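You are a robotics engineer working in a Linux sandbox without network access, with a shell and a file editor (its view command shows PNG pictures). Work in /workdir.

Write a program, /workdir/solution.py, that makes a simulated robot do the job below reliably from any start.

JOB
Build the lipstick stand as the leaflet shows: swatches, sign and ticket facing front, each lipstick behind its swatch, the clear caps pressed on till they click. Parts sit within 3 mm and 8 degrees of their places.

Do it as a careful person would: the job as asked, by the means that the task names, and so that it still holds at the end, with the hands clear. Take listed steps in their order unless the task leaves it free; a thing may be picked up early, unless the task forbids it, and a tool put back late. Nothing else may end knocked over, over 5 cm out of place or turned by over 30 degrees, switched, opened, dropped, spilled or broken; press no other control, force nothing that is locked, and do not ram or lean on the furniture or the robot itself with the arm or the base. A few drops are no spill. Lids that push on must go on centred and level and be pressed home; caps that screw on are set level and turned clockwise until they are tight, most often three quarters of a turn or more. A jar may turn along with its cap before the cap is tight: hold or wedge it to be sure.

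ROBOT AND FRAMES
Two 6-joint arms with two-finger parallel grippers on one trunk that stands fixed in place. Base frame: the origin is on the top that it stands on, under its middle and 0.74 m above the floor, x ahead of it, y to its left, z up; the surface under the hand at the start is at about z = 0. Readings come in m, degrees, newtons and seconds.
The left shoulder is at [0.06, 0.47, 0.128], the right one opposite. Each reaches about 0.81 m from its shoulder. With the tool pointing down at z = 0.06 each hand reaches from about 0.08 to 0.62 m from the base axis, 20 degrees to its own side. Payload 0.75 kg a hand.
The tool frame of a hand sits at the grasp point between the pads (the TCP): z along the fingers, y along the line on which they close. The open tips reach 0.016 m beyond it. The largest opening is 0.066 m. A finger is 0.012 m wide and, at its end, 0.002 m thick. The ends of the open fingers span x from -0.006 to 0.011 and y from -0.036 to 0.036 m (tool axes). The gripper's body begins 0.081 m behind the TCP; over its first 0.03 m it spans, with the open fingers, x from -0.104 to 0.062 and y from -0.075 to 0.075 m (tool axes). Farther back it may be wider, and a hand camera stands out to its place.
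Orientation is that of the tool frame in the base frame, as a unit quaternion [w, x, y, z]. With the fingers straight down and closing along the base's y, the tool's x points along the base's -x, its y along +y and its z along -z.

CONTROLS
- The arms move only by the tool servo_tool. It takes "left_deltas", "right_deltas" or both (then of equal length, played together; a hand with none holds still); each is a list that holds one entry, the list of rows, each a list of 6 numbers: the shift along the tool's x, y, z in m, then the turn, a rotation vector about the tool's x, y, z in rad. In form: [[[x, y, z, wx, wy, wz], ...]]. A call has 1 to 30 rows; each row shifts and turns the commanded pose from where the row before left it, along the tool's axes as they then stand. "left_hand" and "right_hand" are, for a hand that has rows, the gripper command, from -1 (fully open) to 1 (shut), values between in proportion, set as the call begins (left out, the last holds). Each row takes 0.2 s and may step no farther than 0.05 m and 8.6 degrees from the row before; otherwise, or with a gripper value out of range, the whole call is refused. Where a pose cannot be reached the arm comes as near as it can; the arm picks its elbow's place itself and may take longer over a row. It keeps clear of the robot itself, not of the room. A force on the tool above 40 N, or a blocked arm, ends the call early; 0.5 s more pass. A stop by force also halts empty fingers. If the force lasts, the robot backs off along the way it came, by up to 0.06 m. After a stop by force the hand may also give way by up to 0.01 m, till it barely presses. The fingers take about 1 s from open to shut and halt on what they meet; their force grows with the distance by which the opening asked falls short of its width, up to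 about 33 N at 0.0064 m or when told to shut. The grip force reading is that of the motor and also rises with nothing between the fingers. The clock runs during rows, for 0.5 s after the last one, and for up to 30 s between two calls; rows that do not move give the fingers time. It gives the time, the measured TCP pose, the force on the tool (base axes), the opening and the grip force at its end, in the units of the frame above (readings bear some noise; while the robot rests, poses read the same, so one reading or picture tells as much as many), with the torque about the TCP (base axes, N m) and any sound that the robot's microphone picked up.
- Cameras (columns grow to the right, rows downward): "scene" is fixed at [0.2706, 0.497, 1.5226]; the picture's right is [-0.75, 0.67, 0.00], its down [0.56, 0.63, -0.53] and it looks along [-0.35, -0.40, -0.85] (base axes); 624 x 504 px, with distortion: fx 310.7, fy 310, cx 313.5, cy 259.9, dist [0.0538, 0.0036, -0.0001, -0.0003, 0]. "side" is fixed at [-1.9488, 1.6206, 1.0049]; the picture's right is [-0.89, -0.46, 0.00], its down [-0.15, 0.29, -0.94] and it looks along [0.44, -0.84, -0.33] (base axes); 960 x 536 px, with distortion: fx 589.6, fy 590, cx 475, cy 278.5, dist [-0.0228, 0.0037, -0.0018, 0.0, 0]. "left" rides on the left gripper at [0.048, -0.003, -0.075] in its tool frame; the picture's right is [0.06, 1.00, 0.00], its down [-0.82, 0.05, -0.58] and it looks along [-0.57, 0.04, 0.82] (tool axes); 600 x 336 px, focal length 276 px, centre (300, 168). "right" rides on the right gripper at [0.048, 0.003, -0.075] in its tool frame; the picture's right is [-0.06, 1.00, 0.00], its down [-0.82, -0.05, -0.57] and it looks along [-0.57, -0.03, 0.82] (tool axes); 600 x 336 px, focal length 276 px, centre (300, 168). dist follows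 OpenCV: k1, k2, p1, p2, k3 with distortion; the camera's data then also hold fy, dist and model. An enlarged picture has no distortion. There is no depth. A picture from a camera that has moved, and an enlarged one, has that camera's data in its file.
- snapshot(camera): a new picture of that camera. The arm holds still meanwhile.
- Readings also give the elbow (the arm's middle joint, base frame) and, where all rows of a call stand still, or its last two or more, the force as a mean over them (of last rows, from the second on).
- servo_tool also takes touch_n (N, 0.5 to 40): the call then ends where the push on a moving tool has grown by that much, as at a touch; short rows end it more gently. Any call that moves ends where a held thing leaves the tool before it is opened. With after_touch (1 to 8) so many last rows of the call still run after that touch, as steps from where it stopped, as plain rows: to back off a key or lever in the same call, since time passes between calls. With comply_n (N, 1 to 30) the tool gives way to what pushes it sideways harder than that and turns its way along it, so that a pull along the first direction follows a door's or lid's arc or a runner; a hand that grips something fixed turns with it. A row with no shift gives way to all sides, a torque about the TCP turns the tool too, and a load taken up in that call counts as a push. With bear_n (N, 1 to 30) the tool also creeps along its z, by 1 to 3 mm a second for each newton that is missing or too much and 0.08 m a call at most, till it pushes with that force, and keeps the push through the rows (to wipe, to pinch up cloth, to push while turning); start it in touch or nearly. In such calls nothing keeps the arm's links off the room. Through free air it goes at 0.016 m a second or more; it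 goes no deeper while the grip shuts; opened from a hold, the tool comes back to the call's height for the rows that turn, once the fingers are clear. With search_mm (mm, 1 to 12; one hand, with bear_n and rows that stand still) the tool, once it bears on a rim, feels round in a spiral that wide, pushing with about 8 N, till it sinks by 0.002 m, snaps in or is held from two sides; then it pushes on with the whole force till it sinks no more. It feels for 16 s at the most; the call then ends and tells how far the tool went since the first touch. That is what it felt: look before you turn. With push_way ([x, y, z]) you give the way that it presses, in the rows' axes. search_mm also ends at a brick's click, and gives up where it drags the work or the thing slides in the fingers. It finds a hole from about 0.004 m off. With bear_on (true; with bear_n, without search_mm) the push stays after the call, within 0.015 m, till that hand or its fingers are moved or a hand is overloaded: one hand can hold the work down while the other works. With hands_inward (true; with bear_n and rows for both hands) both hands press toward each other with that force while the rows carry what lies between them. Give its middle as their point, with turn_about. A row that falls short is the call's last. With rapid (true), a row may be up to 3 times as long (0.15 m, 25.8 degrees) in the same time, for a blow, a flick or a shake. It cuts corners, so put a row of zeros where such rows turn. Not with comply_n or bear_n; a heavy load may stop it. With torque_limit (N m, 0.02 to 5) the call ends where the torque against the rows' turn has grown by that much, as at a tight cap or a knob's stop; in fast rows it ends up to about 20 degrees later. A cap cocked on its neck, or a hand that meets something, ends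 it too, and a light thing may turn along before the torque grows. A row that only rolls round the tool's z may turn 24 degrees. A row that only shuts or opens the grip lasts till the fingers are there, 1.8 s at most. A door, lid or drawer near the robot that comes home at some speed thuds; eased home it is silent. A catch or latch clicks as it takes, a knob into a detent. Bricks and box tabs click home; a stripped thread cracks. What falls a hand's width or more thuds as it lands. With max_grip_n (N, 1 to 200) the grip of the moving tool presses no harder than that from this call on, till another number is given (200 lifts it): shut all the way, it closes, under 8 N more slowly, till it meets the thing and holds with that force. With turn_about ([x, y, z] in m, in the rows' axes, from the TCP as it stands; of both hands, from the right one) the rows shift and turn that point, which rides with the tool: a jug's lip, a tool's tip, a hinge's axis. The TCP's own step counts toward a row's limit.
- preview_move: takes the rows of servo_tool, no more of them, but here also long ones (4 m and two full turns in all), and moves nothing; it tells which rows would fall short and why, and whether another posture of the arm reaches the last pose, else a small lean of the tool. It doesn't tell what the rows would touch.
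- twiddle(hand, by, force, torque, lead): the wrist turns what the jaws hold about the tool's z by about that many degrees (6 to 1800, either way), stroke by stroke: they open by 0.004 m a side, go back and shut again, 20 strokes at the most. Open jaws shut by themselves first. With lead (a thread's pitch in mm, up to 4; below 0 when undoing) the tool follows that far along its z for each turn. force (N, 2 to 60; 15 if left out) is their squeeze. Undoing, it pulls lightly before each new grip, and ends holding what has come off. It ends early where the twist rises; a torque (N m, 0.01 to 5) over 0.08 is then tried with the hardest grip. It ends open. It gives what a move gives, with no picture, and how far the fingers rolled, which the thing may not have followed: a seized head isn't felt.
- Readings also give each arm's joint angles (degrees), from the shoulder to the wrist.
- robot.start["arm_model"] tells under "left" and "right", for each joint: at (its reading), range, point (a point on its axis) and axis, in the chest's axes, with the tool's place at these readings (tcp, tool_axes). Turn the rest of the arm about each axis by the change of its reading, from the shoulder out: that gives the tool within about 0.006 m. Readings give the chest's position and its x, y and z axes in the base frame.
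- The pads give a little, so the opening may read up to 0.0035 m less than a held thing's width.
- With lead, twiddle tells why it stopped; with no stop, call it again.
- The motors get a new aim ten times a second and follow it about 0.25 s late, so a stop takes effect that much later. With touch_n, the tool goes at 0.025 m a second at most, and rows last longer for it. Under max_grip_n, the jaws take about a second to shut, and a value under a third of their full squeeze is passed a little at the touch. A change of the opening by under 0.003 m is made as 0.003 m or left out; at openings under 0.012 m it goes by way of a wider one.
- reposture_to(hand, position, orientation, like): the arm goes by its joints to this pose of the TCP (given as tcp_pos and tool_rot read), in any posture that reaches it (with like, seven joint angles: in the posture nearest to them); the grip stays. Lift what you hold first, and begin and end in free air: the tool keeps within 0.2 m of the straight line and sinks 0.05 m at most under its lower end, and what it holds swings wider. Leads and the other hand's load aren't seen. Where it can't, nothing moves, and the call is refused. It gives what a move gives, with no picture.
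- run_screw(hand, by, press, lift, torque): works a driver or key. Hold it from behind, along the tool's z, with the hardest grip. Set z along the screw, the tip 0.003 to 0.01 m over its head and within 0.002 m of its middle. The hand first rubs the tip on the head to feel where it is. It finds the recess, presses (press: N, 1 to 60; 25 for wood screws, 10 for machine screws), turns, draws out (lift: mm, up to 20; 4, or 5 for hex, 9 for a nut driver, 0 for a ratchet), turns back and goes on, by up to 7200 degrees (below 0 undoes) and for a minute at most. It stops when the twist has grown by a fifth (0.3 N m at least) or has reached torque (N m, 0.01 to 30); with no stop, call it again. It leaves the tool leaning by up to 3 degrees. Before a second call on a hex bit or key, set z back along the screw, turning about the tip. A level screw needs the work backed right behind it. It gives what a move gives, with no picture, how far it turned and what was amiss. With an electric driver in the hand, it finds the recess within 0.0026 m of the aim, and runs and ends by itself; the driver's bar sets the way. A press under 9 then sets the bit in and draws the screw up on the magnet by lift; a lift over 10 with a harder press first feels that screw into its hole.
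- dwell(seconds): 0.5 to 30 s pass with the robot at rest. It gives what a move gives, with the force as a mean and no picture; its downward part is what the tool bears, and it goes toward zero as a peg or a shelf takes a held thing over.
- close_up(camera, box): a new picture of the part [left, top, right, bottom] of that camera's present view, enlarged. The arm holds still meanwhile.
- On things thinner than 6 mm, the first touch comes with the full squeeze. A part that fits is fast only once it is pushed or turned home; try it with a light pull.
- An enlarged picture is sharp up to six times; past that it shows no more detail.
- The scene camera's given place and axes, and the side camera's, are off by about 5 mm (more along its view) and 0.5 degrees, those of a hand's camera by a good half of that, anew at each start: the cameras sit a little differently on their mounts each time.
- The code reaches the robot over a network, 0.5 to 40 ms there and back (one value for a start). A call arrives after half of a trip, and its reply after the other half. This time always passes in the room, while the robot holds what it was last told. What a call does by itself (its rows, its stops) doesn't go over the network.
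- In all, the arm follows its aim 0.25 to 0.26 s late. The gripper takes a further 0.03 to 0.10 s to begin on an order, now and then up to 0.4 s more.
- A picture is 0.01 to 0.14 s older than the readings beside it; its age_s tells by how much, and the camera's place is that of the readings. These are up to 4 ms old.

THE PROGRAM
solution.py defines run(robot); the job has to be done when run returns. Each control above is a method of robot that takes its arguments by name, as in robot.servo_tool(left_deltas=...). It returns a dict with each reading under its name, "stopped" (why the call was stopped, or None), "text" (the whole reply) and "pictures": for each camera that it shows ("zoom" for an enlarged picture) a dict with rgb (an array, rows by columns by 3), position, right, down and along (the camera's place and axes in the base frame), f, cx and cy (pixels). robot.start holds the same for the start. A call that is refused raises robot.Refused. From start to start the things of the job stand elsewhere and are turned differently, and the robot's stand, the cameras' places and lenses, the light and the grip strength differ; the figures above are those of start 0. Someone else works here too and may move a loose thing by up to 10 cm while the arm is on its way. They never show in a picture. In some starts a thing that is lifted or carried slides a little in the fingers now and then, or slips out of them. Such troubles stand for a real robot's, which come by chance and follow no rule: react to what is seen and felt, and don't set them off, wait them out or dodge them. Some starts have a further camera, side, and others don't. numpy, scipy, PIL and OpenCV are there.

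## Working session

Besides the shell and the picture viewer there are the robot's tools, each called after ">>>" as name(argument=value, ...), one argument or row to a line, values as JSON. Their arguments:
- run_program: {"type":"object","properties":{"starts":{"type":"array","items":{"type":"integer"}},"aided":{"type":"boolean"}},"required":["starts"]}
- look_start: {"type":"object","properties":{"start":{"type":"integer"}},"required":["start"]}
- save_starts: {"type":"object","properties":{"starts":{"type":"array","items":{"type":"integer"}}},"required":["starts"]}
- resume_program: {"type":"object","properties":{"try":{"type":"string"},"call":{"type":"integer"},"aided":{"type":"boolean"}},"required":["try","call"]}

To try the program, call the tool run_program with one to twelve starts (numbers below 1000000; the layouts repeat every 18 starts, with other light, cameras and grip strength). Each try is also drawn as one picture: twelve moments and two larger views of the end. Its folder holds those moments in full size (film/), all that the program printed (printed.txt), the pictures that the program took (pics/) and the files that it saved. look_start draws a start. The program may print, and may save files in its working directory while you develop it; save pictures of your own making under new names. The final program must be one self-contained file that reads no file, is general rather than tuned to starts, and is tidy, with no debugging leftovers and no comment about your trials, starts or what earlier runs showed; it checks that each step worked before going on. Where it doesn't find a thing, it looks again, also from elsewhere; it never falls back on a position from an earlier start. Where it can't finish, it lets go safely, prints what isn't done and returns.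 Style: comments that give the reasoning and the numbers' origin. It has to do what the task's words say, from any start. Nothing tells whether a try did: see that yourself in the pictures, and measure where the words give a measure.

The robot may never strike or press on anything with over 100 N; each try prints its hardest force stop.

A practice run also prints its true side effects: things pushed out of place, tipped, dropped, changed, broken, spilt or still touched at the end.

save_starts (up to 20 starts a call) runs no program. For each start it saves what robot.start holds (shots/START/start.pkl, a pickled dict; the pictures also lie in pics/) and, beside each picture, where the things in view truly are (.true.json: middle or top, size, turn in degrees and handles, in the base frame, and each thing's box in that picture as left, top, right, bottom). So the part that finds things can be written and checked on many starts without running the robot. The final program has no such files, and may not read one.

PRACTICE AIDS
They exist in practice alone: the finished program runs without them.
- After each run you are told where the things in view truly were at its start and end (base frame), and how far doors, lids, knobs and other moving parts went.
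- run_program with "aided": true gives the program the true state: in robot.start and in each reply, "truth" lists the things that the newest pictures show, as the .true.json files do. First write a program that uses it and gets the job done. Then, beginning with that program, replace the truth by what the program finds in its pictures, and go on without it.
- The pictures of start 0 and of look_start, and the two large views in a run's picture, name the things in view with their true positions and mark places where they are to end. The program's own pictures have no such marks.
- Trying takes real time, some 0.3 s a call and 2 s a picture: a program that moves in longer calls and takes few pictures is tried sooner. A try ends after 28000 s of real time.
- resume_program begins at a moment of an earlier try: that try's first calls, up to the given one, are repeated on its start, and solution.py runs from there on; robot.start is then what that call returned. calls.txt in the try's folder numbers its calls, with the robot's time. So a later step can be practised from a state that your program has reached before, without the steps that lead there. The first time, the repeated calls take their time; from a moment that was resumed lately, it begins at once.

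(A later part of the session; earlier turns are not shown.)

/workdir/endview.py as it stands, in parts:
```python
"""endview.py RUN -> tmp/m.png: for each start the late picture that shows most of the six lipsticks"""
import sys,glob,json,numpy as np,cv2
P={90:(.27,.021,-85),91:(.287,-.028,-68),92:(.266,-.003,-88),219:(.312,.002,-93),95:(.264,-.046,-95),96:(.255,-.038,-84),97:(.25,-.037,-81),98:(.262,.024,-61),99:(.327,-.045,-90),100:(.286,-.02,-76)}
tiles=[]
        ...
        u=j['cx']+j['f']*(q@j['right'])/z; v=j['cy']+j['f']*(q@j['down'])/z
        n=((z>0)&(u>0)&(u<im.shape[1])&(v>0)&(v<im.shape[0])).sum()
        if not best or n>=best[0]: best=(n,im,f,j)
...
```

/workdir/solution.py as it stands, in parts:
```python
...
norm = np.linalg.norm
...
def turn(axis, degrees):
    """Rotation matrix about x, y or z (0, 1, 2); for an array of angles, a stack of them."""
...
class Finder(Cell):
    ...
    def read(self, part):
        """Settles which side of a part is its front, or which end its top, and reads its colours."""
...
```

View /workdir/tmp/m.png

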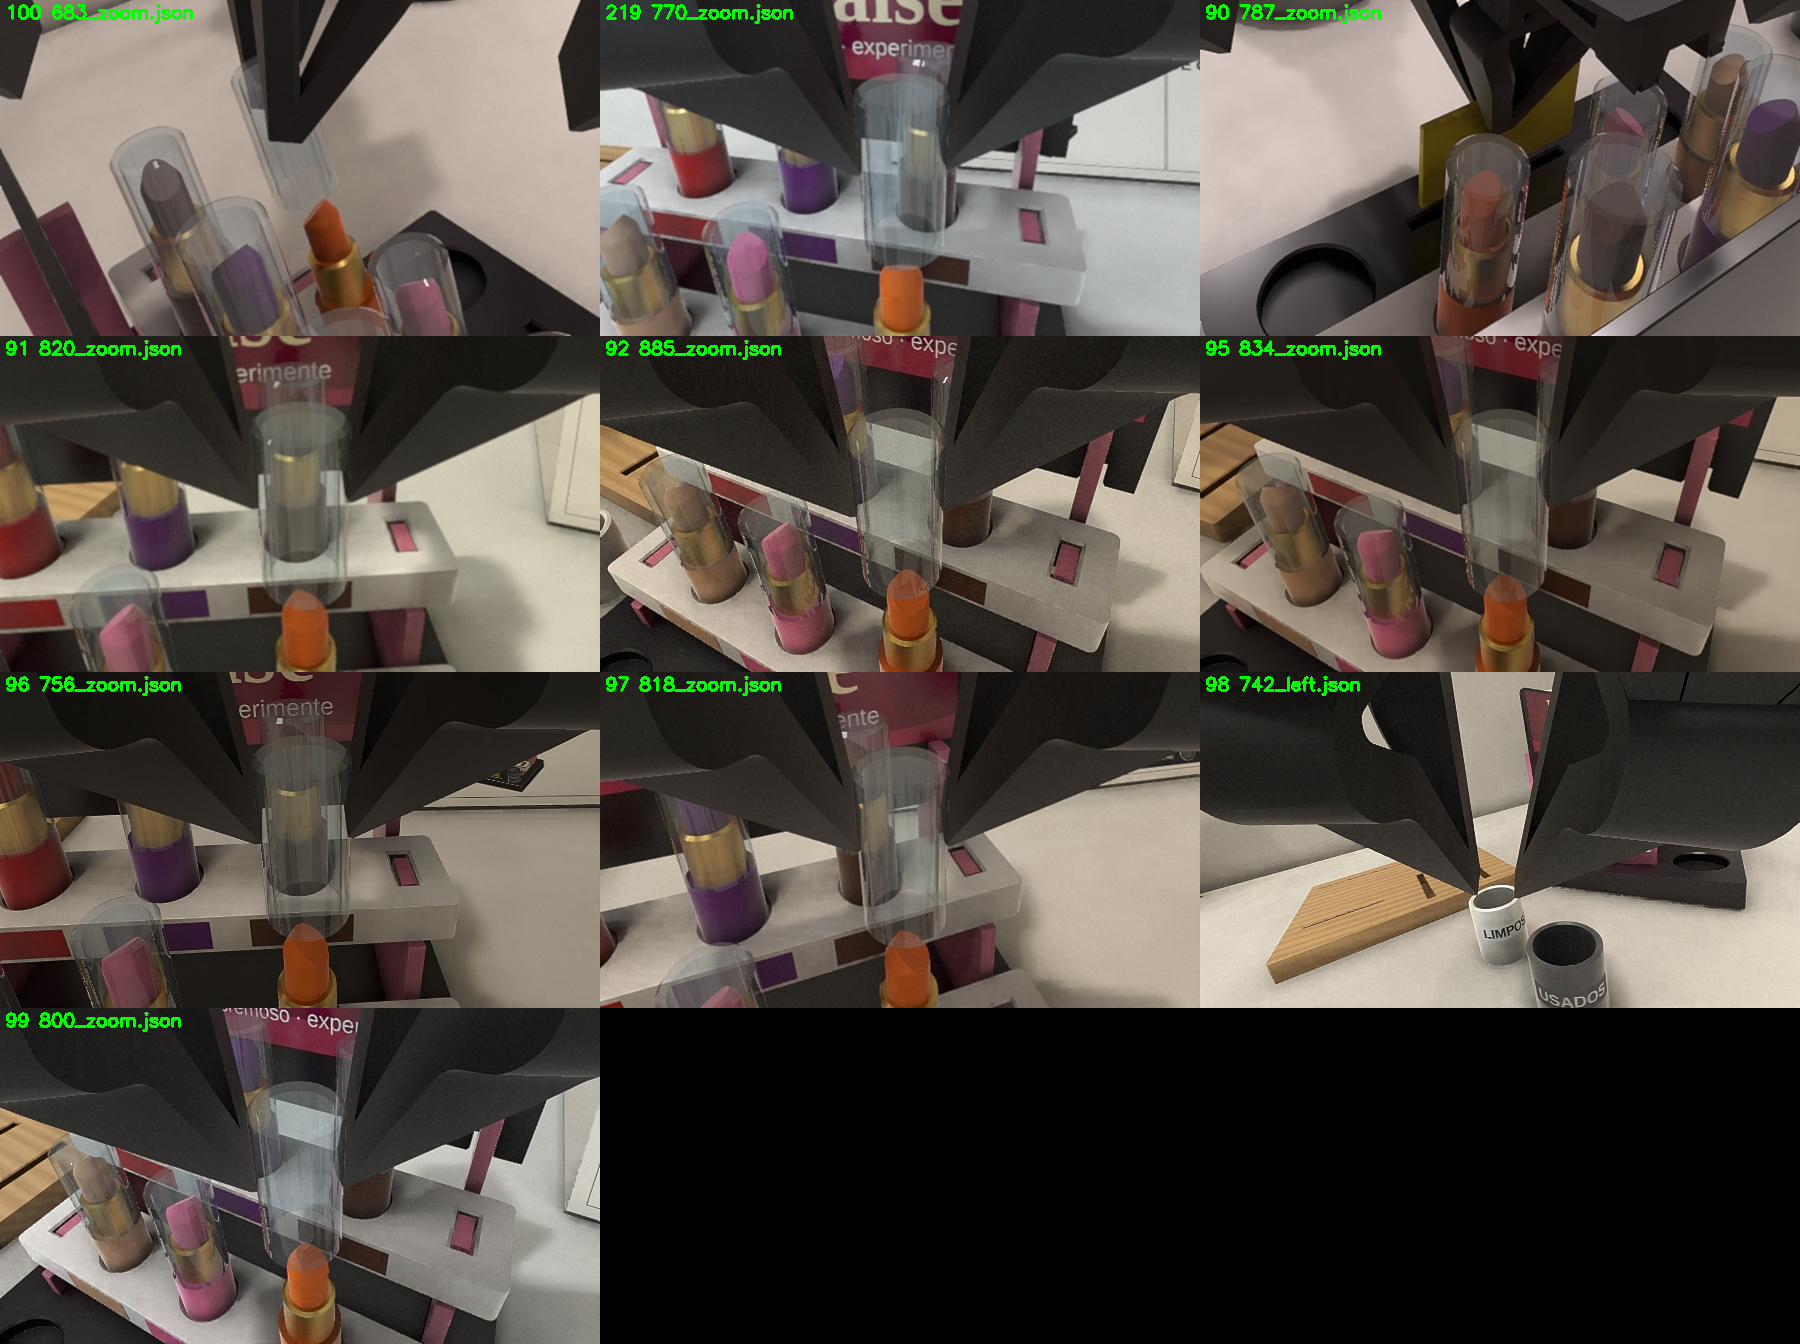

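>>> run_program(
  starts=[101,102,103,104,105,106,107,130,117,237],
)

```text
start 101: the program ran to its end; ended at 1443 s after 901 calls; force stops 0; side effects: none; picture: runs/044_start101/film.png
truly, at the start (base frame, m): lipstick stand plinth middle [0.305, -0.012, 0.011], turned -95.0 degrees; stepped side panel middle [0.341, 0.21, 0.066], turned -90.0 degrees; stepped side panel middle [0.341, 0.15, 0.066], turned -90.0 degrees; pale swatch bar middle [0.34, -0.345, 0.008], turned -104.0 degrees; dark swatch bar middle [0.429, -0.364, 0.008], turned -94.0 degrees; header sign middle [0.453, 0.23, 0.047], turned -90.0 degrees; price ticket middle [0.336, 0.29, 0.028], turned -90.0 degrees; white swab cup middle [0.138, 0.133, 0.021], turned -85.0 degrees; grey swab cup middle [0.133, 0.239, 0.021], turned -101.0 degrees; beige lipstick middle [0.143, -0.265, 0.034], turned -67.0 degrees; pink lipstick middle [0.333, -0.208, 0.034], turned -99.0 degrees; orange lipstick middle [0.252, -0.443, 0.034], turned -99.0 degrees; red lipstick middle [0.275, -0.194, 0.034], turned -118.0 degrees; purple lipstick middle [0.169, -0.376, 0.034], turned -72.0 degrees; brown lipstick middle [0.27, -0.293, 0.034], turned -92.0 degrees; eye brush middle [0.266, 0.492, 0.013], turned -90.0 degrees
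truly, at the end (base frame, m): lipstick stand plinth middle [0.305, -0.012, 0.011], turned -95.0 degrees; stepped side panel middle [0.323, -0.099, 0.07], turned -95.0 degrees; stepped side panel middle [0.338, 0.07, 0.07], turned -95.0 degrees; pale swatch bar middle [0.297, -0.01, 0.046], turned -95.0 degrees; dark swatch bar middle [0.339, -0.014, 0.086], turned -95.0 degrees; header sign middle [0.372, -0.019, 0.145], turned -95.0 degrees; price ticket middle [0.239, -0.006, 0.032], turned -95.0 degrees; white swab cup middle [0.254, 0.067, 0.035], turned 43.0 degrees; grey swab cup middle [0.241, -0.082, 0.035], turned 28.0 degrees; beige lipstick middle [0.302, 0.036, 0.076], turned 152.0 degrees; pink lipstick middle [0.297, -0.01, 0.076], turned 150.0 degrees; orange lipstick middle [0.293, -0.057, 0.076], turned 16.0 degrees; red lipstick middle [0.343, 0.033, 0.116], turned -48.0 degrees; purple lipstick middle [0.339, -0.014, 0.116], turned 43.0 degrees; brown lipstick middle [0.335, -0.061, 0.116], turned 140.0 degrees; lipstick cap middle [0.297, -0.01, 0.096], turned 150.0 degrees
The stand is built.

start 102: the program ran to its end; ended at 1335 s after 896 calls; force stops 0; side effects: none; picture: runs/044_start102/film.png
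truly, at the start (base frame, m): lipstick stand plinth middle [0.291, -0.026, 0.011], turned -106.0 degrees; stepped side panel middle [0.341, 0.21, 0.066], turned -90.0 degrees; stepped side panel middle [0.341, 0.15, 0.066], turned -90.0 degrees; pale swatch bar middle [0.351, -0.336, 0.008], turned -104.0 degrees; dark swatch bar middle [0.44, -0.311, 0.008], turned -87.0 degrees; header sign middle [0.453, 0.23, 0.047], turned -90.0 degrees; price ticket middle [0.336, 0.29, 0.028], turned -90.0 degrees; white swab cup middle [0.103, 0.08, 0.021], turned -62.0 degrees; grey swab cup middle [0.226, 0.145, 0.021], turned -75.0 degrees; beige lipstick middle [0.279, -0.344, 0.034], turned -81.0 degrees; pink lipstick middle [0.331, -0.19, 0.034], turned -68.0 degrees; orange lipstick middle [0.28, -0.497, 0.034], turned -101.0 degrees; red lipstick middle [0.277, -0.217, 0.034], turned -99.0 degrees; purple lipstick middle [0.269, -0.419, 0.034], turned -105.0 degrees; brown lipstick middle [0.168, -0.245, 0.034], turned -76.0 degrees; lipstick stand leaflet middle [0.595, -0.347, 0.133], turned -94.0 degrees
truly, at the end (base frame, m): lipstick stand plinth middle [0.291, -0.026, 0.011], turned -106.0 degrees; stepped side panel middle [0.292, -0.115, 0.07], turned -106.0 degrees; stepped side panel middle [0.339, 0.049, 0.07], turned -106.0 degrees; pale swatch bar middle [0.283, -0.023, 0.046], turned -106.0 degrees; dark swatch bar middle [0.324, -0.035, 0.086], turned -106.0 degrees; header sign middle [0.355, -0.045, 0.145], turned -106.0 degrees; price ticket middle [0.227, -0.007, 0.032], turned -106.0 degrees; white swab cup middle [0.256, 0.061, 0.035], turned 72.0 degrees; grey swab cup middle [0.215, -0.083, 0.035], turned -136.0 degrees; beige lipstick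 middle [0.297, 0.023, 0.076], turned -8.0 degrees; pink lipstick middle [0.284, -0.022, 0.076], turned -174.0 degrees; orange lipstick middle [0.271, -0.068, 0.076], turned 2.0 degrees; red lipstick middle [0.337, 0.01, 0.116], turned -42.0 degrees; purple lipstick middle [0.324, -0.035, 0.116], turned 117.0 degrees; brown lipstick middle [0.31, -0.081, 0.116], turned -33.0 degrees; lipstick cap middle [0.324, -0.035, 0.136], turned -59.0 degrees
The stand is built.

start 103: the program ran to its end; ended at 1374 s after 866 calls; force stops 0; side effects: none; picture: runs/044_start103/film.png
truly, at the start (base frame, m): lipstick stand plinth middle [0.247, -0.031, 0.011], turned -109.0 degrees; stepped side panel middle [0.341, 0.21, 0.066], turned -90.0 degrees; stepped side panel middle [0.341, 0.15, 0.066], turned -90.0 degrees; pale swatch bar middle [0.364, -0.344, 0.008], turned -86.0 degrees; dark swatch bar middle [0.437, -0.213, 0.008], turned -87.0 degrees; header sign middle [0.453, 0.23, 0.047], turned -90.0 degrees; price ticket middle [0.336, 0.29, 0.028], turned -90.0 degrees; white swab cup middle [0.203, 0.165, 0.021], turned -98.0 degrees; grey swab cup middle [0.258, 0.278, 0.021], turned -123.0 degrees; beige lipstick middle [0.164, -0.238, 0.034], turned -84.0 degrees; pink lipstick middle [0.304, -0.194, 0.034], turned -92.0 degrees; orange lipstick middle [0.157, -0.374, 0.034], turned -100.0 degrees; red lipstick middle [0.148, -0.191, 0.034], turned -88.0 degrees; purple lipstick middle [0.25, -0.397, 0.034], turned -85.0 degrees; brown lipstick middle [0.255, -0.343, 0.034], turned -85.0 degrees; lipstick cap middle [0.258, -0.251, 0.022], turned -103.0 degrees
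truly, at the end (base frame, m): lipstick stand plinth middle [0.247, -0.031, 0.011], turned -109.0 degrees; stepped side panel middle [0.244, -0.119, 0.07], turned -109.0 degrees; stepped side panel middle [0.299, 0.042, 0.07], turned -109.0 degrees; pale swatch bar middle [0.24, -0.028, 0.046], turned -109.0 degrees; dark swatch bar middle [0.28, -0.042, 0.086], turned -109.0 degrees; header sign middle [0.311, -0.053, 0.145], turned -109.0 degrees; price ticket middle [0.185, -0.01, 0.032], turned -108.0 degrees; white swab cup middle [0.217, 0.058, 0.035], turned 18.0 degrees; grey swab cup middle [0.168, -0.084, 0.035], turned -172.0 degrees; beige lipstick middle [0.256, 0.017, 0.076], turned 122.0 degrees; pink lipstick middle [0.241, -0.028, 0.076], turned 159.0 degrees; orange lipstick middle [0.225, -0.073, 0.076], turned -13.0 degrees; red lipstick middle [0.295, 0.002, 0.116], turned -63.0 degrees; purple lipstick middle [0.28, -0.042, 0.116], turned 121.0 degrees; brown lipstick middle [0.265, -0.086, 0.116], turned 136.0 degrees; lipstick cap middle [0.256, 0.017, 0.096], turned 98.0 degrees
The stand is built.

start 104: the program ran to its end; ended at 1489 s after 947 calls; force stops 0; side effects: none; picture: runs/044_start104/film.png
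truly, at the start (base frame, m): lipstick stand plinth middle [0.322, 0.029, 0.011], turned -87.0 degrees; stepped side panel middle [0.341, 0.26, 0.066], turned -90.0 degrees; stepped side panel middle [0.341, 0.2, 0.066], turned -90.0 degrees; pale swatch bar middle [0.347, -0.227, 0.008], turned -98.0 degrees; dark swatch bar middle [0.428, -0.205, 0.008], turned -91.0 degrees; header sign middle [0.453, 0.28, 0.047], turned -90.0 degrees; price ticket middle [0.336, 0.34, 0.028], turned -90.0 degrees; white swab cup middle [0.136, 0.076, 0.021], turned -92.0 degrees; grey swab cup middle [0.182, 0.245, 0.021], turned -62.0 degrees; beige lipstick middle [0.282, -0.291, 0.034], turned -83.0 degrees; pink lipstick middle [0.148, -0.119, 0.034], turned -53.0 degrees; orange lipstick middle [0.392, -0.426, 0.034], turned -73.0 degrees; red lipstick middle [0.269, -0.145, 0.034], turned -122.0 degrees; purple lipstick middle [0.143, -0.349, 0.034], turned -97.0 degrees; lipstick cap middle [0.258, -0.218, 0.022], turned -72.0 degrees; lipstick stand leaflet middle [0.604, -0.31, 0.133], turned -86.0 degrees
truly, at the end (base frame, m): lipstick stand plinth middle [0.322, 0.029, 0.011], turned -87.0 degrees; stepped side panel middle [0.343, 0.116, 0.07], turned -87.0 degrees; stepped side panel middle [0.352, -0.054, 0.07], turned -87.0 degrees; pale swatch bar middle [0.314, 0.03, 0.046], turned -87.0 degrees; dark swatch bar middle [0.355, 0.031, 0.086], turned -87.0 degrees; header sign middle [0.389, 0.033, 0.145], turned -87.0 degrees; price ticket middle [0.256, 0.026, 0.032], turned -87.0 degrees; white swab cup middle [0.261, 0.101, 0.035], turned 63.0 degrees; grey swab cup middle [0.268, -0.05, 0.035], turned -125.0 degrees; beige lipstick middle [0.312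, 0.077, 0.076], turned -164.0 degrees; pink lipstick middle [0.315, 0.03, 0.076], turned 8.0 degrees; orange lipstick middle [0.316, -0.018, 0.076], turned 34.0 degrees; red lipstick middle [0.353, 0.077, 0.116], turned -58.0 degrees; purple lipstick middle [0.355, 0.031, 0.116], turned 32.0 degrees; brown lipstick middle [0.358, -0.016, 0.116], turned -35.0 degrees; lipstick cap middle [0.312, 0.077, 0.096], turned 122.0 degrees
Setback at the dark bar: the right arm was stopped in row 6 (right hand): the held thing left the tool; the commanded pose is now the measured one.
The stand is built.

start 105: the program ran to its end; ended at 1450 s after 934 calls; force stops 0; side effects: none; picture: runs/044_start105/film.png
truly, at the start (base frame, m): lipstick stand plinth middle [0.28, -0.031, 0.011], turned -82.0 degrees; stepped side panel middle [0.341, 0.21, 0.066], turned -90.0 degrees; stepped side panel middle [0.341, 0.15, 0.066], turned -90.0 degrees; pale swatch bar middle [0.372, -0.299, 0.008], turned -93.0 degrees; dark swatch bar middle [0.457, -0.296, 0.008], turned -89.0 degrees; header sign middle [0.453, 0.23, 0.047], turned -90.0 degrees; price ticket middle [0.336, 0.29, 0.028], turned -90.0 degrees; white swab cup middle [0.188, 0.127, 0.021], turned -89.0 degrees; grey swab cup middle [0.211, 0.207, 0.021], turned -78.0 degrees; beige lipstick middle [0.298, -0.336, 0.034], turned -89.0 degrees; pink lipstick middle [0.32, -0.198, 0.034], turned -94.0 degrees; orange lipstick middle [0.26, -0.482, 0.034], turned -128.0 degrees; red lipstick middle [0.172, -0.262, 0.034], turned -98.0 degrees; purple lipstick middle [0.255, -0.435, 0.034], turned -119.0 degrees; brown lipstick middle [0.272, -0.213, 0.034], turned -80.0 degrees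; sponge applicator middle [0.266, 0.448, 0.013], turned -90.0 degrees
truly, at the end (base frame, m): lipstick stand plinth middle [0.279, -0.029, 0.011], turned -83.0 degrees; stepped side panel middle [0.293, 0.059, 0.07], turned -83.0 degrees; stepped side panel middle [0.316, -0.11, 0.07], turned -82.0 degrees; pale swatch bar middle [0.271, -0.03, 0.046], turned -82.0 degrees; dark swatch bar middle [0.313, -0.024, 0.086], turned -82.0 degrees; header sign middle [0.346, -0.021, 0.145], turned -82.0 degrees; price ticket middle [0.214, -0.038, 0.032], turned -82.0 degrees; white swab cup middle [0.212, 0.037, 0.035], turned 73.0 degrees; grey swab cup middle [0.231, -0.111, 0.035], turned 52.0 degrees; beige lipstick middle [0.266, 0.017, 0.076], turned -170.0 degrees; pink lipstick middle [0.272, -0.029, 0.076], turned 155.0 degrees; orange lipstick middle [0.278, -0.076, 0.076], turned -16.0 degrees; red lipstick middle [0.307, 0.023, 0.116], turned -29.0 degrees; purple lipstick middle [0.313, -0.024, 0.116], turned 41.0 degrees; brown lipstick middle [0.32, -0.07, 0.116], turned 4.0 degrees; lipstick cap middle [0.313, -0.024, 0.136], turned 173.0 degrees
Setback at the white cup: the cup isn't where it was.
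The stand is built.

start 106: the program ran to its end; ended at 1302 s after 804 calls; force stops 0; side effects: none; picture: runs/044_start106/film.png
truly, at the start (base frame, m): lipstick stand plinth middle [0.279, -0.006, 0.011], turned -94.0 degrees; stepped side panel middle [0.341, 0.21, 0.066], turned -90.0 degrees; stepped side panel middle [0.341, 0.15, 0.066], turned -90.0 degrees; pale swatch bar middle [0.369, -0.297, 0.008], turned -88.0 degrees; dark swatch bar middle [0.435, -0.322, 0.008], turned -85.0 degrees; header sign middle [0.453, 0.23, 0.047], turned -90.0 degrees; price ticket middle [0.336, 0.29, 0.028], turned -90.0 degrees; white swab cup middle [0.197, 0.154, 0.021], turned -58.0 degrees; grey swab cup middle [0.175, 0.233, 0.021], turned -103.0 degrees; beige lipstick middle [0.315, -0.294, 0.034], turned -94.0 degrees; pink lipstick middle [0.195, -0.149, 0.034], turned -94.0 degrees; orange lipstick middle [0.138, -0.373, 0.034], turned -72.0 degrees; red lipstick middle [0.27, -0.177, 0.034], turned -67.0 degrees; purple lipstick middle [0.268, -0.373, 0.034], turned -83.0 degrees; brown lipstick middle [0.159, -0.291, 0.034], turned -105.0 degrees; sponge applicator middle [0.266, 0.448, 0.013], turned -90.0 degrees
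truly, at the end (base frame, m): lipstick stand plinth middle [0.279, -0.006, 0.011], turned -94.0 degrees; stepped side panel middle [0.31, 0.078, 0.07], turned -94.0 degrees; stepped side panel middle [0.299, -0.092, 0.07], turned -94.0 degrees; pale swatch bar middle [0.271, -0.005, 0.046], turned -94.0 degrees; dark swatch bar middle [0.313, -0.008, 0.086], turned -94.0 degrees; header sign middle [0.346, -0.009, 0.145], turned -94.0 degrees; price ticket middle [0.213, -0.002, 0.032], turned -94.0 degrees; white swab cup middle [0.226, 0.072, 0.035], turned 73.0 degrees; grey swab cup middle [0.216, -0.077, 0.035], turned 13.0 degrees; beige lipstick middle [0.274, 0.042, 0.076], turned 171.0 degrees; pink lipstick middle [0.271, -0.005, 0.076], turned -40.0 degrees; orange lipstick middle [0.268, -0.052, 0.076], turned 74.0 degrees; red lipstick middle [0.316, 0.039, 0.116], turned -160.0 degrees; purple lipstick middle [0.313, -0.008, 0.116], turned 137.0 degrees; brown lipstick middle [0.31, -0.054, 0.116], turned 116.0 degrees; lipstick cap middle [0.274, 0.042, 0.096], turned 144.0 degrees
Setback at the pale bar: the bar isn't where it was.
The stand is built.

start 107: the program ran to its end; ended at 1503 s after 992 calls; force stops 0; side effects: none; picture: runs/044_start107/film.png
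truly, at the start (base frame, m): lipstick stand plinth middle [0.291, -0.037, 0.011], turned -90.0 degrees; stepped side panel middle [0.341, 0.21, 0.066], turned -90.0 degrees; stepped side panel middle [0.341, 0.15, 0.066], turned -90.0 degrees; pale swatch bar middle [0.345, -0.292, 0.008], turned -91.0 degrees; dark swatch bar middle [0.43, -0.343, 0.008], turned -96.0 degrees; header sign middle [0.453, 0.23, 0.047], turned -90.0 degrees; price ticket middle [0.336, 0.29, 0.028], turned -90.0 degrees; white swab cup middle [0.177, 0.121, 0.021], turned -83.0 degrees; grey swab cup middle [0.203, 0.218, 0.021], turned -99.0 degrees; beige lipstick middle [0.283, -0.352, 0.034], turned -87.0 degrees; pink lipstick middle [0.284, -0.183, 0.034], turned -108.0 degrees; orange lipstick middle [0.148, -0.358, 0.034], turned -78.0 degrees; red lipstick middle [0.179, -0.14, 0.034], turned -86.0 degrees; purple lipstick middle [0.275, -0.407, 0.034], turned -55.0 degrees; brown lipstick middle [0.27, -0.262, 0.034], turned -101.0 degrees; lipstick stand leaflet middle [0.578, -0.336, 0.133], turned -90.0 degrees
truly, at the end (base frame, m): lipstick stand plinth middle [0.291, -0.037, 0.011], turned -90.0 degrees; stepped side panel middle [0.317, -0.122, 0.07], turned -90.0 degrees; stepped side panel middle [0.316, 0.048, 0.07], turned -90.0 degrees; pale swatch bar middle [0.283, -0.036, 0.046], turned -90.0 degrees; dark swatch bar middle [0.325, -0.036, 0.086], turned -90.0 degrees; header sign middle [0.358, -0.037, 0.145], turned -90.0 degrees; price ticket middle [0.226, -0.037, 0.032], turned -90.0 degrees; white swab cup middle [0.233, 0.037, 0.035], turned 52.0 degrees; grey swab cup middle [0.234, -0.113, 0.035], turned 6.0 degrees; beige lipstick middle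 [0.283, 0.011, 0.076], turned 5.0 degrees; pink lipstick middle [0.283, -0.037, 0.076], turned 162.0 degrees; orange lipstick middle [0.283, -0.084, 0.076], turned -2.0 degrees; red lipstick middle [0.325, 0.012, 0.116], turned -27.0 degrees; purple lipstick middle [0.325, -0.036, 0.116], turned 64.0 degrees; brown lipstick middle [0.326, -0.083, 0.116], turned -11.0 degrees; lipstick cap middle [0.283, -0.037, 0.096], turned 137.0 degrees
The stand is built.

start 130: the program ran to its end; ended at 1485 s after 972 calls; force stops 0; side effects: none; picture: runs/044_start130/film.png
truly, at the start (base frame, m): lipstick stand plinth middle [0.273, 0.035, 0.011], turned -73.0 degrees; stepped side panel middle [0.341, 0.26, 0.066], turned -90.0 degrees; stepped side panel middle [0.341, 0.2, 0.066], turned -90.0 degrees; pale swatch bar middle [0.352, -0.23, 0.008], turned -101.0 degrees; dark swatch bar middle [0.448, -0.235, 0.008], turned -95.0 degrees; header sign middle [0.453, 0.28, 0.047], turned -90.0 degrees; price ticket middle [0.336, 0.34, 0.028], turned -90.0 degrees; white swab cup middle [0.167, 0.222, 0.021], turned -78.0 degrees; grey swab cup middle [0.224, 0.304, 0.021], turned -123.0 degrees; beige lipstick middle [0.158, -0.252, 0.034], turned -90.0 degrees; pink lipstick middle [0.277, -0.13, 0.034], turned -110.0 degrees; orange lipstick middle [0.151, -0.32, 0.034], turned -107.0 degrees; red lipstick middle [0.149, -0.177, 0.034], turned -104.0 degrees; purple lipstick middle [0.159, -0.376, 0.034], turned -82.0 degrees; brown lipstick middle [0.269, -0.243, 0.034], turned -73.0 degrees; lipstick cap middle [0.278, -0.195, 0.022], turned -80.0 degrees
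truly, at the end (base frame, m): lipstick stand plinth middle [0.273, 0.035, 0.011], turned -73.0 degrees; stepped side panel middle [0.272, 0.124, 0.07], turned -73.0 degrees; stepped side panel middle [0.323, -0.038, 0.07], turned -73.0 degrees; pale swatch bar middle [0.265, 0.033, 0.046], turned -72.0 degrees; dark swatch bar middle [0.305, 0.046, 0.086], turned -73.0 degrees; header sign middle [0.337, 0.055, 0.145], turned -73.0 degrees; price ticket middle [0.21, 0.015, 0.032], turned -73.0 degrees; white swab cup middle [0.195, 0.089, 0.035], turned 74.0 degrees; grey swab cup middle [0.24, -0.054, 0.035], turned 0.0 degrees; beige lipstick middle [0.251, 0.078, 0.076], turned 134.0 degrees; pink lipstick middle [0.265, 0.033, 0.076], turned 168.0 degrees; orange lipstick middle [0.279, -0.012, 0.076], turned 106.0 degrees; red lipstick middle [0.291, 0.092, 0.116], turned 153.0 degrees; brown lipstick middle [0.319, 0.001, 0.116], turned -162.0 degrees; lipstick cap middle [0.319, 0.001, 0.136], turned 152.0 degrees; lipstick cap middle [0.251, 0.078, 0.096], turned -146.0 degrees
Setback at the sign: the sign isn't where it was.
The stand is built.

start 117: the program ran to its end; ended at 1281 s after 833 calls; force stops 0; side effects: none; picture: runs/044_start117/film.png
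truly, at the start (base frame, m): lipstick stand plinth middle [0.327, -0.046, 0.011], turned -90.0 degrees; stepped side panel middle [0.341, 0.21, 0.066], turned -90.0 degrees; stepped side panel middle [0.341, 0.15, 0.066], turned -90.0 degrees; pale swatch bar middle [0.33, -0.353, 0.008], turned -96.0 degrees; dark swatch bar middle [0.42, -0.344, 0.008], turned -89.0 degrees; header sign middle [0.453, 0.23, 0.047], turned -90.0 degrees; price ticket middle [0.336, 0.29, 0.028], turned -90.0 degrees; white swab cup middle [0.182, 0.099, 0.021], turned -87.0 degrees; grey swab cup middle [0.093, 0.115, 0.021], turned -113.0 degrees; beige lipstick middle [0.165, -0.248, 0.034], turned -66.0 degrees; pink lipstick middle [0.192, -0.053, 0.034], turned -90.0 degrees; orange lipstick middle [0.296, -0.49, 0.034], turned -93.0 degrees; red lipstick middle [0.306, -0.184, 0.034], turned -92.0 degrees; purple lipstick middle [0.258, -0.402, 0.034], turned -101.0 degrees; brown lipstick middle [0.249, -0.188, 0.034], turned -99.0 degrees; lipstick cap middle [0.261, -0.254, 0.022], turned -104.0 degrees
truly, at the end (base frame, m): lipstick stand plinth middle [0.327, -0.046, 0.011], turned -90.0 degrees; stepped side panel middle [0.352, -0.131, 0.07], turned -90.0 degrees; stepped side panel middle [0.353, 0.039, 0.07], turned -90.0 degrees; pale swatch bar middle [0.319, -0.045, 0.046], turned -90.0 degrees; dark swatch bar middle [0.361, -0.045, 0.086], turned -90.0 degrees; header sign middle [0.394, -0.047, 0.145], turned -90.0 degrees; price ticket middle [0.261, -0.045, 0.032], turned -90.0 degrees; white swab cup middle [0.269, 0.03, 0.035], turned -133.0 degrees; grey swab cup middle [0.268, -0.12, 0.035], turned 81.0 degrees; beige lipstick middle [0.319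, 0.002, 0.076], turned 143.0 degrees; pink lipstick middle [0.319, -0.044, 0.076], turned 135.0 degrees; orange lipstick middle [0.319, -0.091, 0.076], turned 12.0 degrees; red lipstick middle [0.361, 0.001, 0.116], turned -169.0 degrees; purple lipstick middle [0.361, -0.045, 0.116], turned 18.0 degrees; brown lipstick middle [0.361, -0.093, 0.116], turned 125.0 degrees; lipstick cap middle [0.361, 0.001, 0.136], turned 128.0 degrees
The stand is built.

start 237: the program ran to its end; ended at 1524 s after 907 calls; force stops 0; side effects: none; picture: runs/044_start237/film.png
truly, at the start (base frame, m): lipstick stand plinth middle [0.312, 0.002, 0.011], turned -93.0 degrees; stepped side panel middle [0.341, 0.26, 0.066], turned -90.0 degrees; stepped side panel middle [0.341, 0.2, 0.066], turned -90.0 degrees; pale swatch bar middle [0.331, -0.303, 0.008], turned -96.0 degrees; dark swatch bar middle [0.42, -0.267, 0.008], turned -104.0 degrees; header sign middle [0.453, 0.28, 0.047], turned -90.0 degrees; price ticket middle [0.336, 0.34, 0.028], turned -90.0 degrees; white swab cup middle [0.102, 0.098, 0.021], turned -81.0 degrees; grey swab cup middle [0.187, 0.217, 0.021], turned -96.0 degrees; beige lipstick middle [0.156, -0.282, 0.034], turned -55.0 degrees; pink lipstick middle [0.178, -0.1, 0.034], turned -101.0 degrees; orange lipstick middle [0.208, -0.442, 0.034], turned -109.0 degrees; red lipstick middle [0.279, -0.167, 0.034], turned -125.0 degrees; purple lipstick middle [0.253, -0.284, 0.034], turned -87.0 degrees; brown lipstick middle [0.17, -0.194, 0.034], turned -97.0 degrees; lipstick cap middle [0.342, -0.167, 0.022], turned -126.0 degrees
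truly, at the end (base frame, m): lipstick stand plinth middle [0.312, 0.002, 0.011], turned -93.0 degrees; stepped side panel middle [0.342, 0.085, 0.07], turned -93.0 degrees; stepped side panel middle [0.334, -0.084, 0.07], turned -93.0 degrees; pale swatch bar middle [0.304, 0.003, 0.046], turned -93.0 degrees; dark swatch bar middle [0.346, 0.001, 0.086], turned -93.0 degrees; header sign middle [0.379, -0.001, 0.145], turned -93.0 degrees; price ticket middle [0.247, 0.005, 0.032], turned -94.0 degrees; white swab cup middle [0.259, 0.079, 0.035], turned 66.0 degrees; grey swab cup middle [0.251, -0.071, 0.035], turned 22.0 degrees; beige lipstick middle [0.307, 0.049, 0.076], turned -179.0 degrees; pink lipstick middle [0.305, 0.002, 0.076], turned -44.0 degrees; orange lipstick middle [0.302, -0.044, 0.076], turned 100.0 degrees; red lipstick middle [0.349, 0.048, 0.116], turned 156.0 degrees; purple lipstick middle [0.346, 0.0, 0.116], turned -178.0 degrees; lipstick cap middle [0.349, 0.048, 0.136], turned 155.0 degrees; lipstick cap middle [0.307, 0.049, 0.096], turned 137.0 degrees
Setback at the sign: no hand can take the sign to its place.
Setback at the cap of the front middle lipstick: the cap isn't where it was.
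The stand is built.
```

```bash
cd /workdir
md5sum solution.py old/final_ctx12a.py runs/043_start90/solution.py runs/044_start237/solution.py
python - <<'EOF'
import re
s=open('endview.py').read()
s=s.replace("100:(.286,-.02,-76)}","100:(.286,-.02,-76),101:(.305,-.012,-95),102:(.291,-.026,-106),103:(.247,-.031,-109),104:(.322,.029,-87),105:(.279,-.029,-83),106:(.279,-.006,-94),107:(.291,-.037,-90),130:(.273,.035,-73),117:(.327,-.046,-90),237:(.312,.002,-93)}")
s=s.replace("n=((z>0)&(u>0)&(u<im.shape[1])&(v>0)&(v<im.shape[0])).sum()","ok=(z>0)&(u>0)&(u<im.shape[1])&(v>0)&(v<im.shape[0]); n=int(ok[8:10].all() and 'zoom' in f and abs(u[8:10].mean()/im.shape[1]-.5)<.2)")
open('endview.py','w').write(s)
EOF
python endview.py 044
for s in 104 105 106 130 237; do echo $s; cat runs/044_start$s/printed.txt | cut -c1-140; done
```

```text
a157bb60c352f4110f7c7017f3b66f70  solution.py
a157bb60c352f4110f7c7017f3b66f70  old/final_ctx12a.py
a157bb60c352f4110f7c7017f3b66f70  runs/043_start90/solution.py
a157bb60c352f4110f7c7017f3b66f70  runs/044_start237/solution.py
104
Setback at the dark bar: the right arm was stopped in row 6 (right hand): the held thing left the tool; the commanded pose is now the measur
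The stand is built.
105
Setback at the white cup: the cup isn't where it was.
The stand is built.
106
Setback at the pale bar: the bar isn't where it was.
The stand is built.
130
Setback at the sign: the sign isn't where it was.
The stand is built.
237
Setback at the sign: no hand can take the sign to its place.
Setback at the cap of the front middle lipstick: the cap isn't where it was.
The stand is built.
```

View /workdir/tmp/m.png

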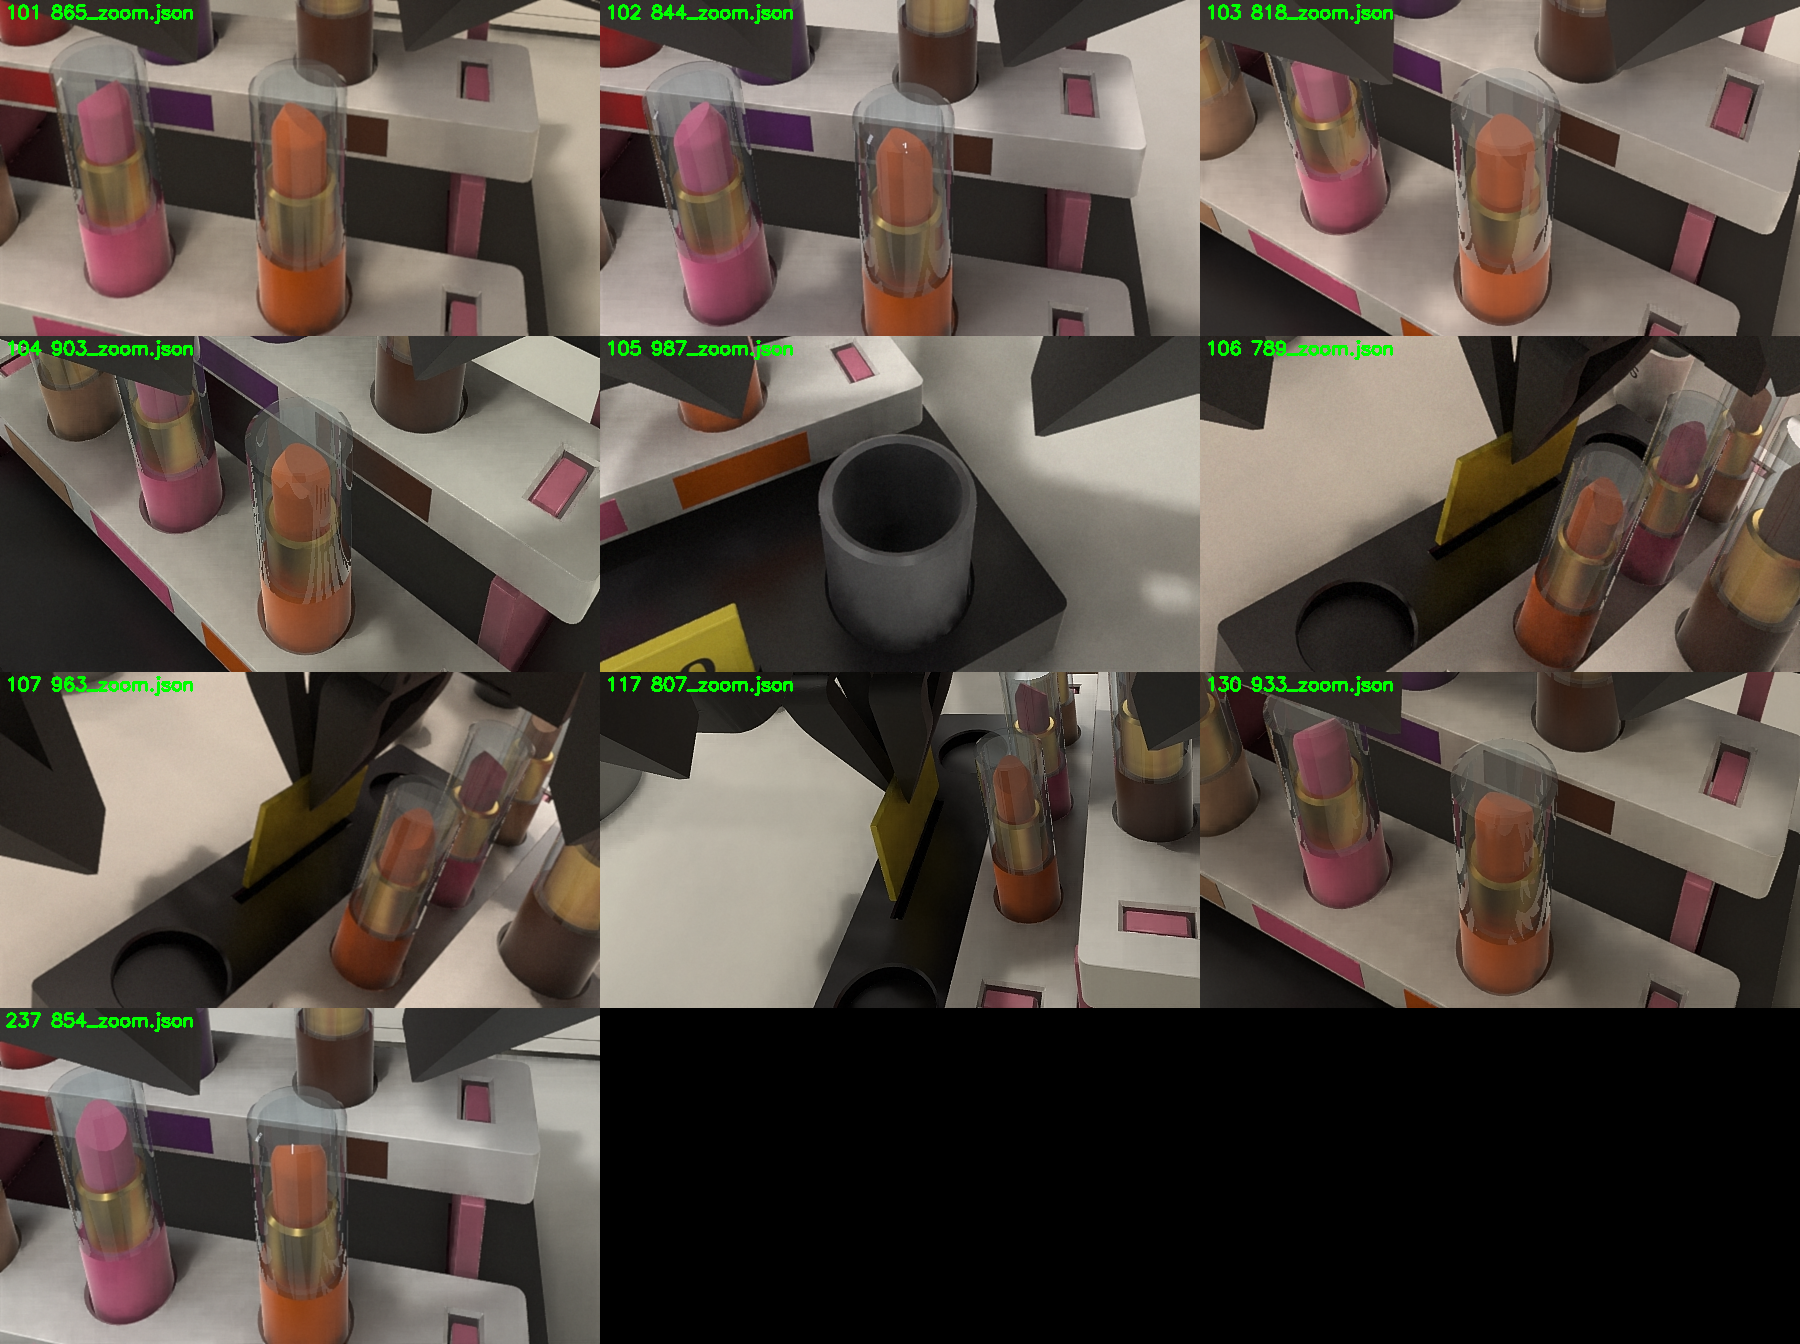

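```bash
cd /workdir && cat > endcheck.py <<'EOF'
import numpy as np, solution as S
# start, plinth x y heading, then x y (mm) of: panel, panel, pale, dark, sign, ticket, white, grey, beige, pink, orange, red, purple, brown (n = not listed)
T='''90 270 21 -85 303 -61 287 109 262 21 304 24 337 28 204 15 205 90 219 -59 257 68 262 22 266 -26 299 71 304 24 308 -23
91 287 -28 -68 278 60 342 -97 279 -31 318 -15 349 -4 225 -54 205 19 261 -120 261 13 279 -31 297 -75 300 29 317 -15 336 -59
92 266 -3 -88 289 83 294 -87 258 -3 300 -2 333 -2 200 -5 206 70 210 -79 257 44 258 -4 260 -50 298 45 300 -1 300 -49
219 312 2 -93 342 85 333 -84 304 3 346 -1 379 -2 247 5 258 79 251 -70 306 50 304 3 302 -44 348 46 346 -1 344 -47
95 264 -46 -95 282 -132 296 37 255 -44 298 -48 331 -52 198 -40 213 34 200 -116 259 3 255 -43 251 -90 302 -2 298 -48 294 -95
96 255 -38 -84 272 49 288 -120 247 -39 289 -34 321 -31 189 -44 190 31 204 -118 242 7 247 -39 251 -86 284 13 289 -33 293 -80
97 250 -37 -81 288 -117 262 51 242 -38 284 -31 316 -27 184 -47 181 29 204 -120 235 8 242 -38 249 -84 277 15 n n 291 -77
98 262 24 -61 243 110 325 -38 255 19 291 41 321 56 204 -9 175 61 248 -71 232 61 255 19 277 -23 269 82 291 40 314 0
99 327 -45 -90 352 -130 353 40 319 -44 360 -46 394 -45 261 -46 270 30 268 -119 319 2 319 -45 318 -92 360 1 360 -46 359 -93
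100 286 -20 -76 290 69 330 -96 278 -22 318 -12 351 -5 222 -36 212 38 248 -107 267 23 278 -23 289 -68 307 33 n n 329 -58
101 305 -12 -95 323 -99 338 70 297 -10 339 -14 372 -19 239 -6 254 67 241 -82 302 36 297 -10 293 -57 343 33 339 -14 335 -61
102 291 -26 -106 292 -115 339 49 283 -23 324 -35 355 -45 227 -7 256 61 215 -83 297 23 284 -22 271 -68 337 10 324 -35 310 -81
103 247 -31 -109 244 -119 299 42 240 -28 280 -42 311 -53 185 -10 217 58 168 -84 256 17 241 -28 225 -73 295 2 280 -42 265 -86
104 322 29 -87 343 116 352 -54 314 30 355 31 389 33 256 26 261 101 268 -50 312 77 315 30 316 -18 353 77 355 31 358 -16
105 279 -29 -83 293 59 316 -110 271 -30 313 -24 346 -21 214 -38 212 37 231 -111 266 17 272 -29 278 -76 307 23 313 -24 320 -70
106 279 -6 -94 310 78 299 -92 271 -5 313 -8 346 -9 213 -2 226 72 216 -77 274 42 271 -5 268 -52 316 39 313 -8 310 -54
107 291 -37 -90 317 -122 316 48 283 -36 325 -36 358 -37 226 -37 233 37 234 -113 283 11 283 -37 283 -84 325 12 325 -36 326 -83
130 273 35 -73 272 124 323 -38 265 33 305 46 337 55 210 15 195 89 240 -54 251 78 265 33 279 -12 291 92 n n 319 1
117 327 -46 -90 352 -131 353 39 319 -45 361 -45 394 -47 261 -45 269 30 268 -120 319 2 319 -44 319 -91 361 1 361 -45 361 -93
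237 312 2 -93 342 85 334 -84 304 3 346 1 379 -1 247 5 259 79 251 -71 307 49 305 2 302 -44 349 48 346 0 n n'''
lo,hi,sg=(S.PANEL_Y+p[1] for p in (S.LOW_STEP,S.HIGH_STEP,S.NOTCH)); P=S.HOLE_PITCH
N=np.array([(-S.PANEL_X,S.PANEL_Y),(S.PANEL_X,S.PANEL_Y),(0,lo),(0,hi),(0,sg),(0,S.TICKET_Y),(-S.CUP_X,S.CUP_Y),(S.CUP_X,S.CUP_Y),*[(x,y) for y in (lo,hi) for x in (-P,0,P)]])
out=[]
for l in T.split('\n'):
    v=np.array([np.nan if t=='n' else float(t) for t in l.split()])
    q=(v[4:].reshape(-1,2)-v[1:3])@S.turn(2,v[3])[:2,:2]; q[:2]=q[:2][np.argsort(q[:2,0])]
    out.append(f'{v[0]:.0f}:{np.nanmax(np.linalg.norm(q-N,axis=1)):.1f}')
print('worst offset, mm (incl. rounding):',*out)
EOF
python endcheck.py; grep -n -i "truth\|SAVE_PICS\|pickle\|imwrite\|devwrap" solution.py; md5sum solution.py
```

```text
worst offset, mm (incl. rounding): 90:2.0 91:1.5 92:1.7 219:1.6 95:2.2 96:1.9 97:1.9 98:1.8 99:1.6 100:1.2 101:2.0 102:2.4 103:2.5 104:2.5 105:2.9 106:1.8 107:2.5 130:2.7 117:2.2 237:2.0
a157bb60c352f4110f7c7017f3b66f70  solution.py
```

```bash
cd /workdir && cat >> endcheck.py <<'EOF'
E=[]
for l in T.split('\n'):
    v=np.array([np.nan if t=='n' else float(t) for t in l.split()])
    q=(v[4:].reshape(-1,2)-v[1:3])@S.turn(2,v[3])[:2,:2]; q[:2]=q[:2][np.argsort(q[:2,0])]; E.append(q-N)
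E=np.array(E)
for k,n in enumerate('panel panel pale dark sign ticket white grey beige pink orange red purple brown'.split()):
    e=E[:,k]; print(f'{n:7}',N[k],'mean',np.nanmean(e,0).round(1),'sd',np.nanstd(e,0).round(1),'max',np.nanmax(np.linalg.norm(e,axis=1)).round(1))
EOF
python endcheck.py | tail -14; grep -n "PANEL_Y\|^PANEL\b\|NOTCH" solution.py | head; grep -n "^PANEL = " -B12 -A4 solution.py
```

```text
panel   [-85.  25.] mean [-0.2  0.4] sd [0.5 0.5] max 1.2
panel   [85. 25.] mean [-0.3  0.5] sd [0.3 0.7] max 1.9
pale    [ 0. -9.] mean [-0.5  0.8] sd [0.6 0.3] max 1.8
dark    [ 0. 33.] mean [-0.4  0.9] sd [0.6 0.5] max 1.8
sign    [ 0.  66.5] mean [0.2 0.5] sd [0.8 0.3] max 1.8
ticket  [  0. -66.] mean [ 0.1 -0.1] sd [0.6 0.6] max 1.5
white   [-75. -58.] mean [0.4 0.2] sd [0.6 0.5] max 1.4
grey    [ 75. -58.] mean [0.3 0. ] sd [0.7 0.6] max 1.4
beige   [-46.7  -9. ] mean [-0.8  1. ] sd [0.7 0.6] max 2.5
pink    [ 0. -9.] mean [-0.5  1.1] sd [0.9 0.6] max 2.5
orange  [46.7 -9. ] mean [-0.1  0.9] sd [0.8 0.7] max 2.3
red     [-46.7  33. ] mean [-0.6  0.9] sd [0.9 0.5] max 2.7
purple  [ 0. 33.] mean [-0.4  0.9] sd [0.7 0.5] max 1.9
brown   [46.7 33. ] mean [-0.1  0.9] sd [0.7 0.9] max 2.9
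303:PLINTH_TOP, PANEL_X, PANEL_Y, TICKET_Y, CUP_X, CUP_Y = 22, 85, 25, -66, 75, -58
304:LOW_STEP, HIGH_STEP, NOTCH = (0, -34, 16), (0, 8, 56), (0, 41.5, 80)  # where parts rest on a panel
312:        s.slot(side * PANEL_X, PANEL_Y, PLINTH_TOP, 6.9, 81)
2185:            yield Seat(f"{names[side + 1]} panel", PANEL, plinth, (side * PANEL_X, PANEL_Y, PLINTH_TOP))
2190:        yield Seat("sign", SIGN, panels, NOTCH)
```

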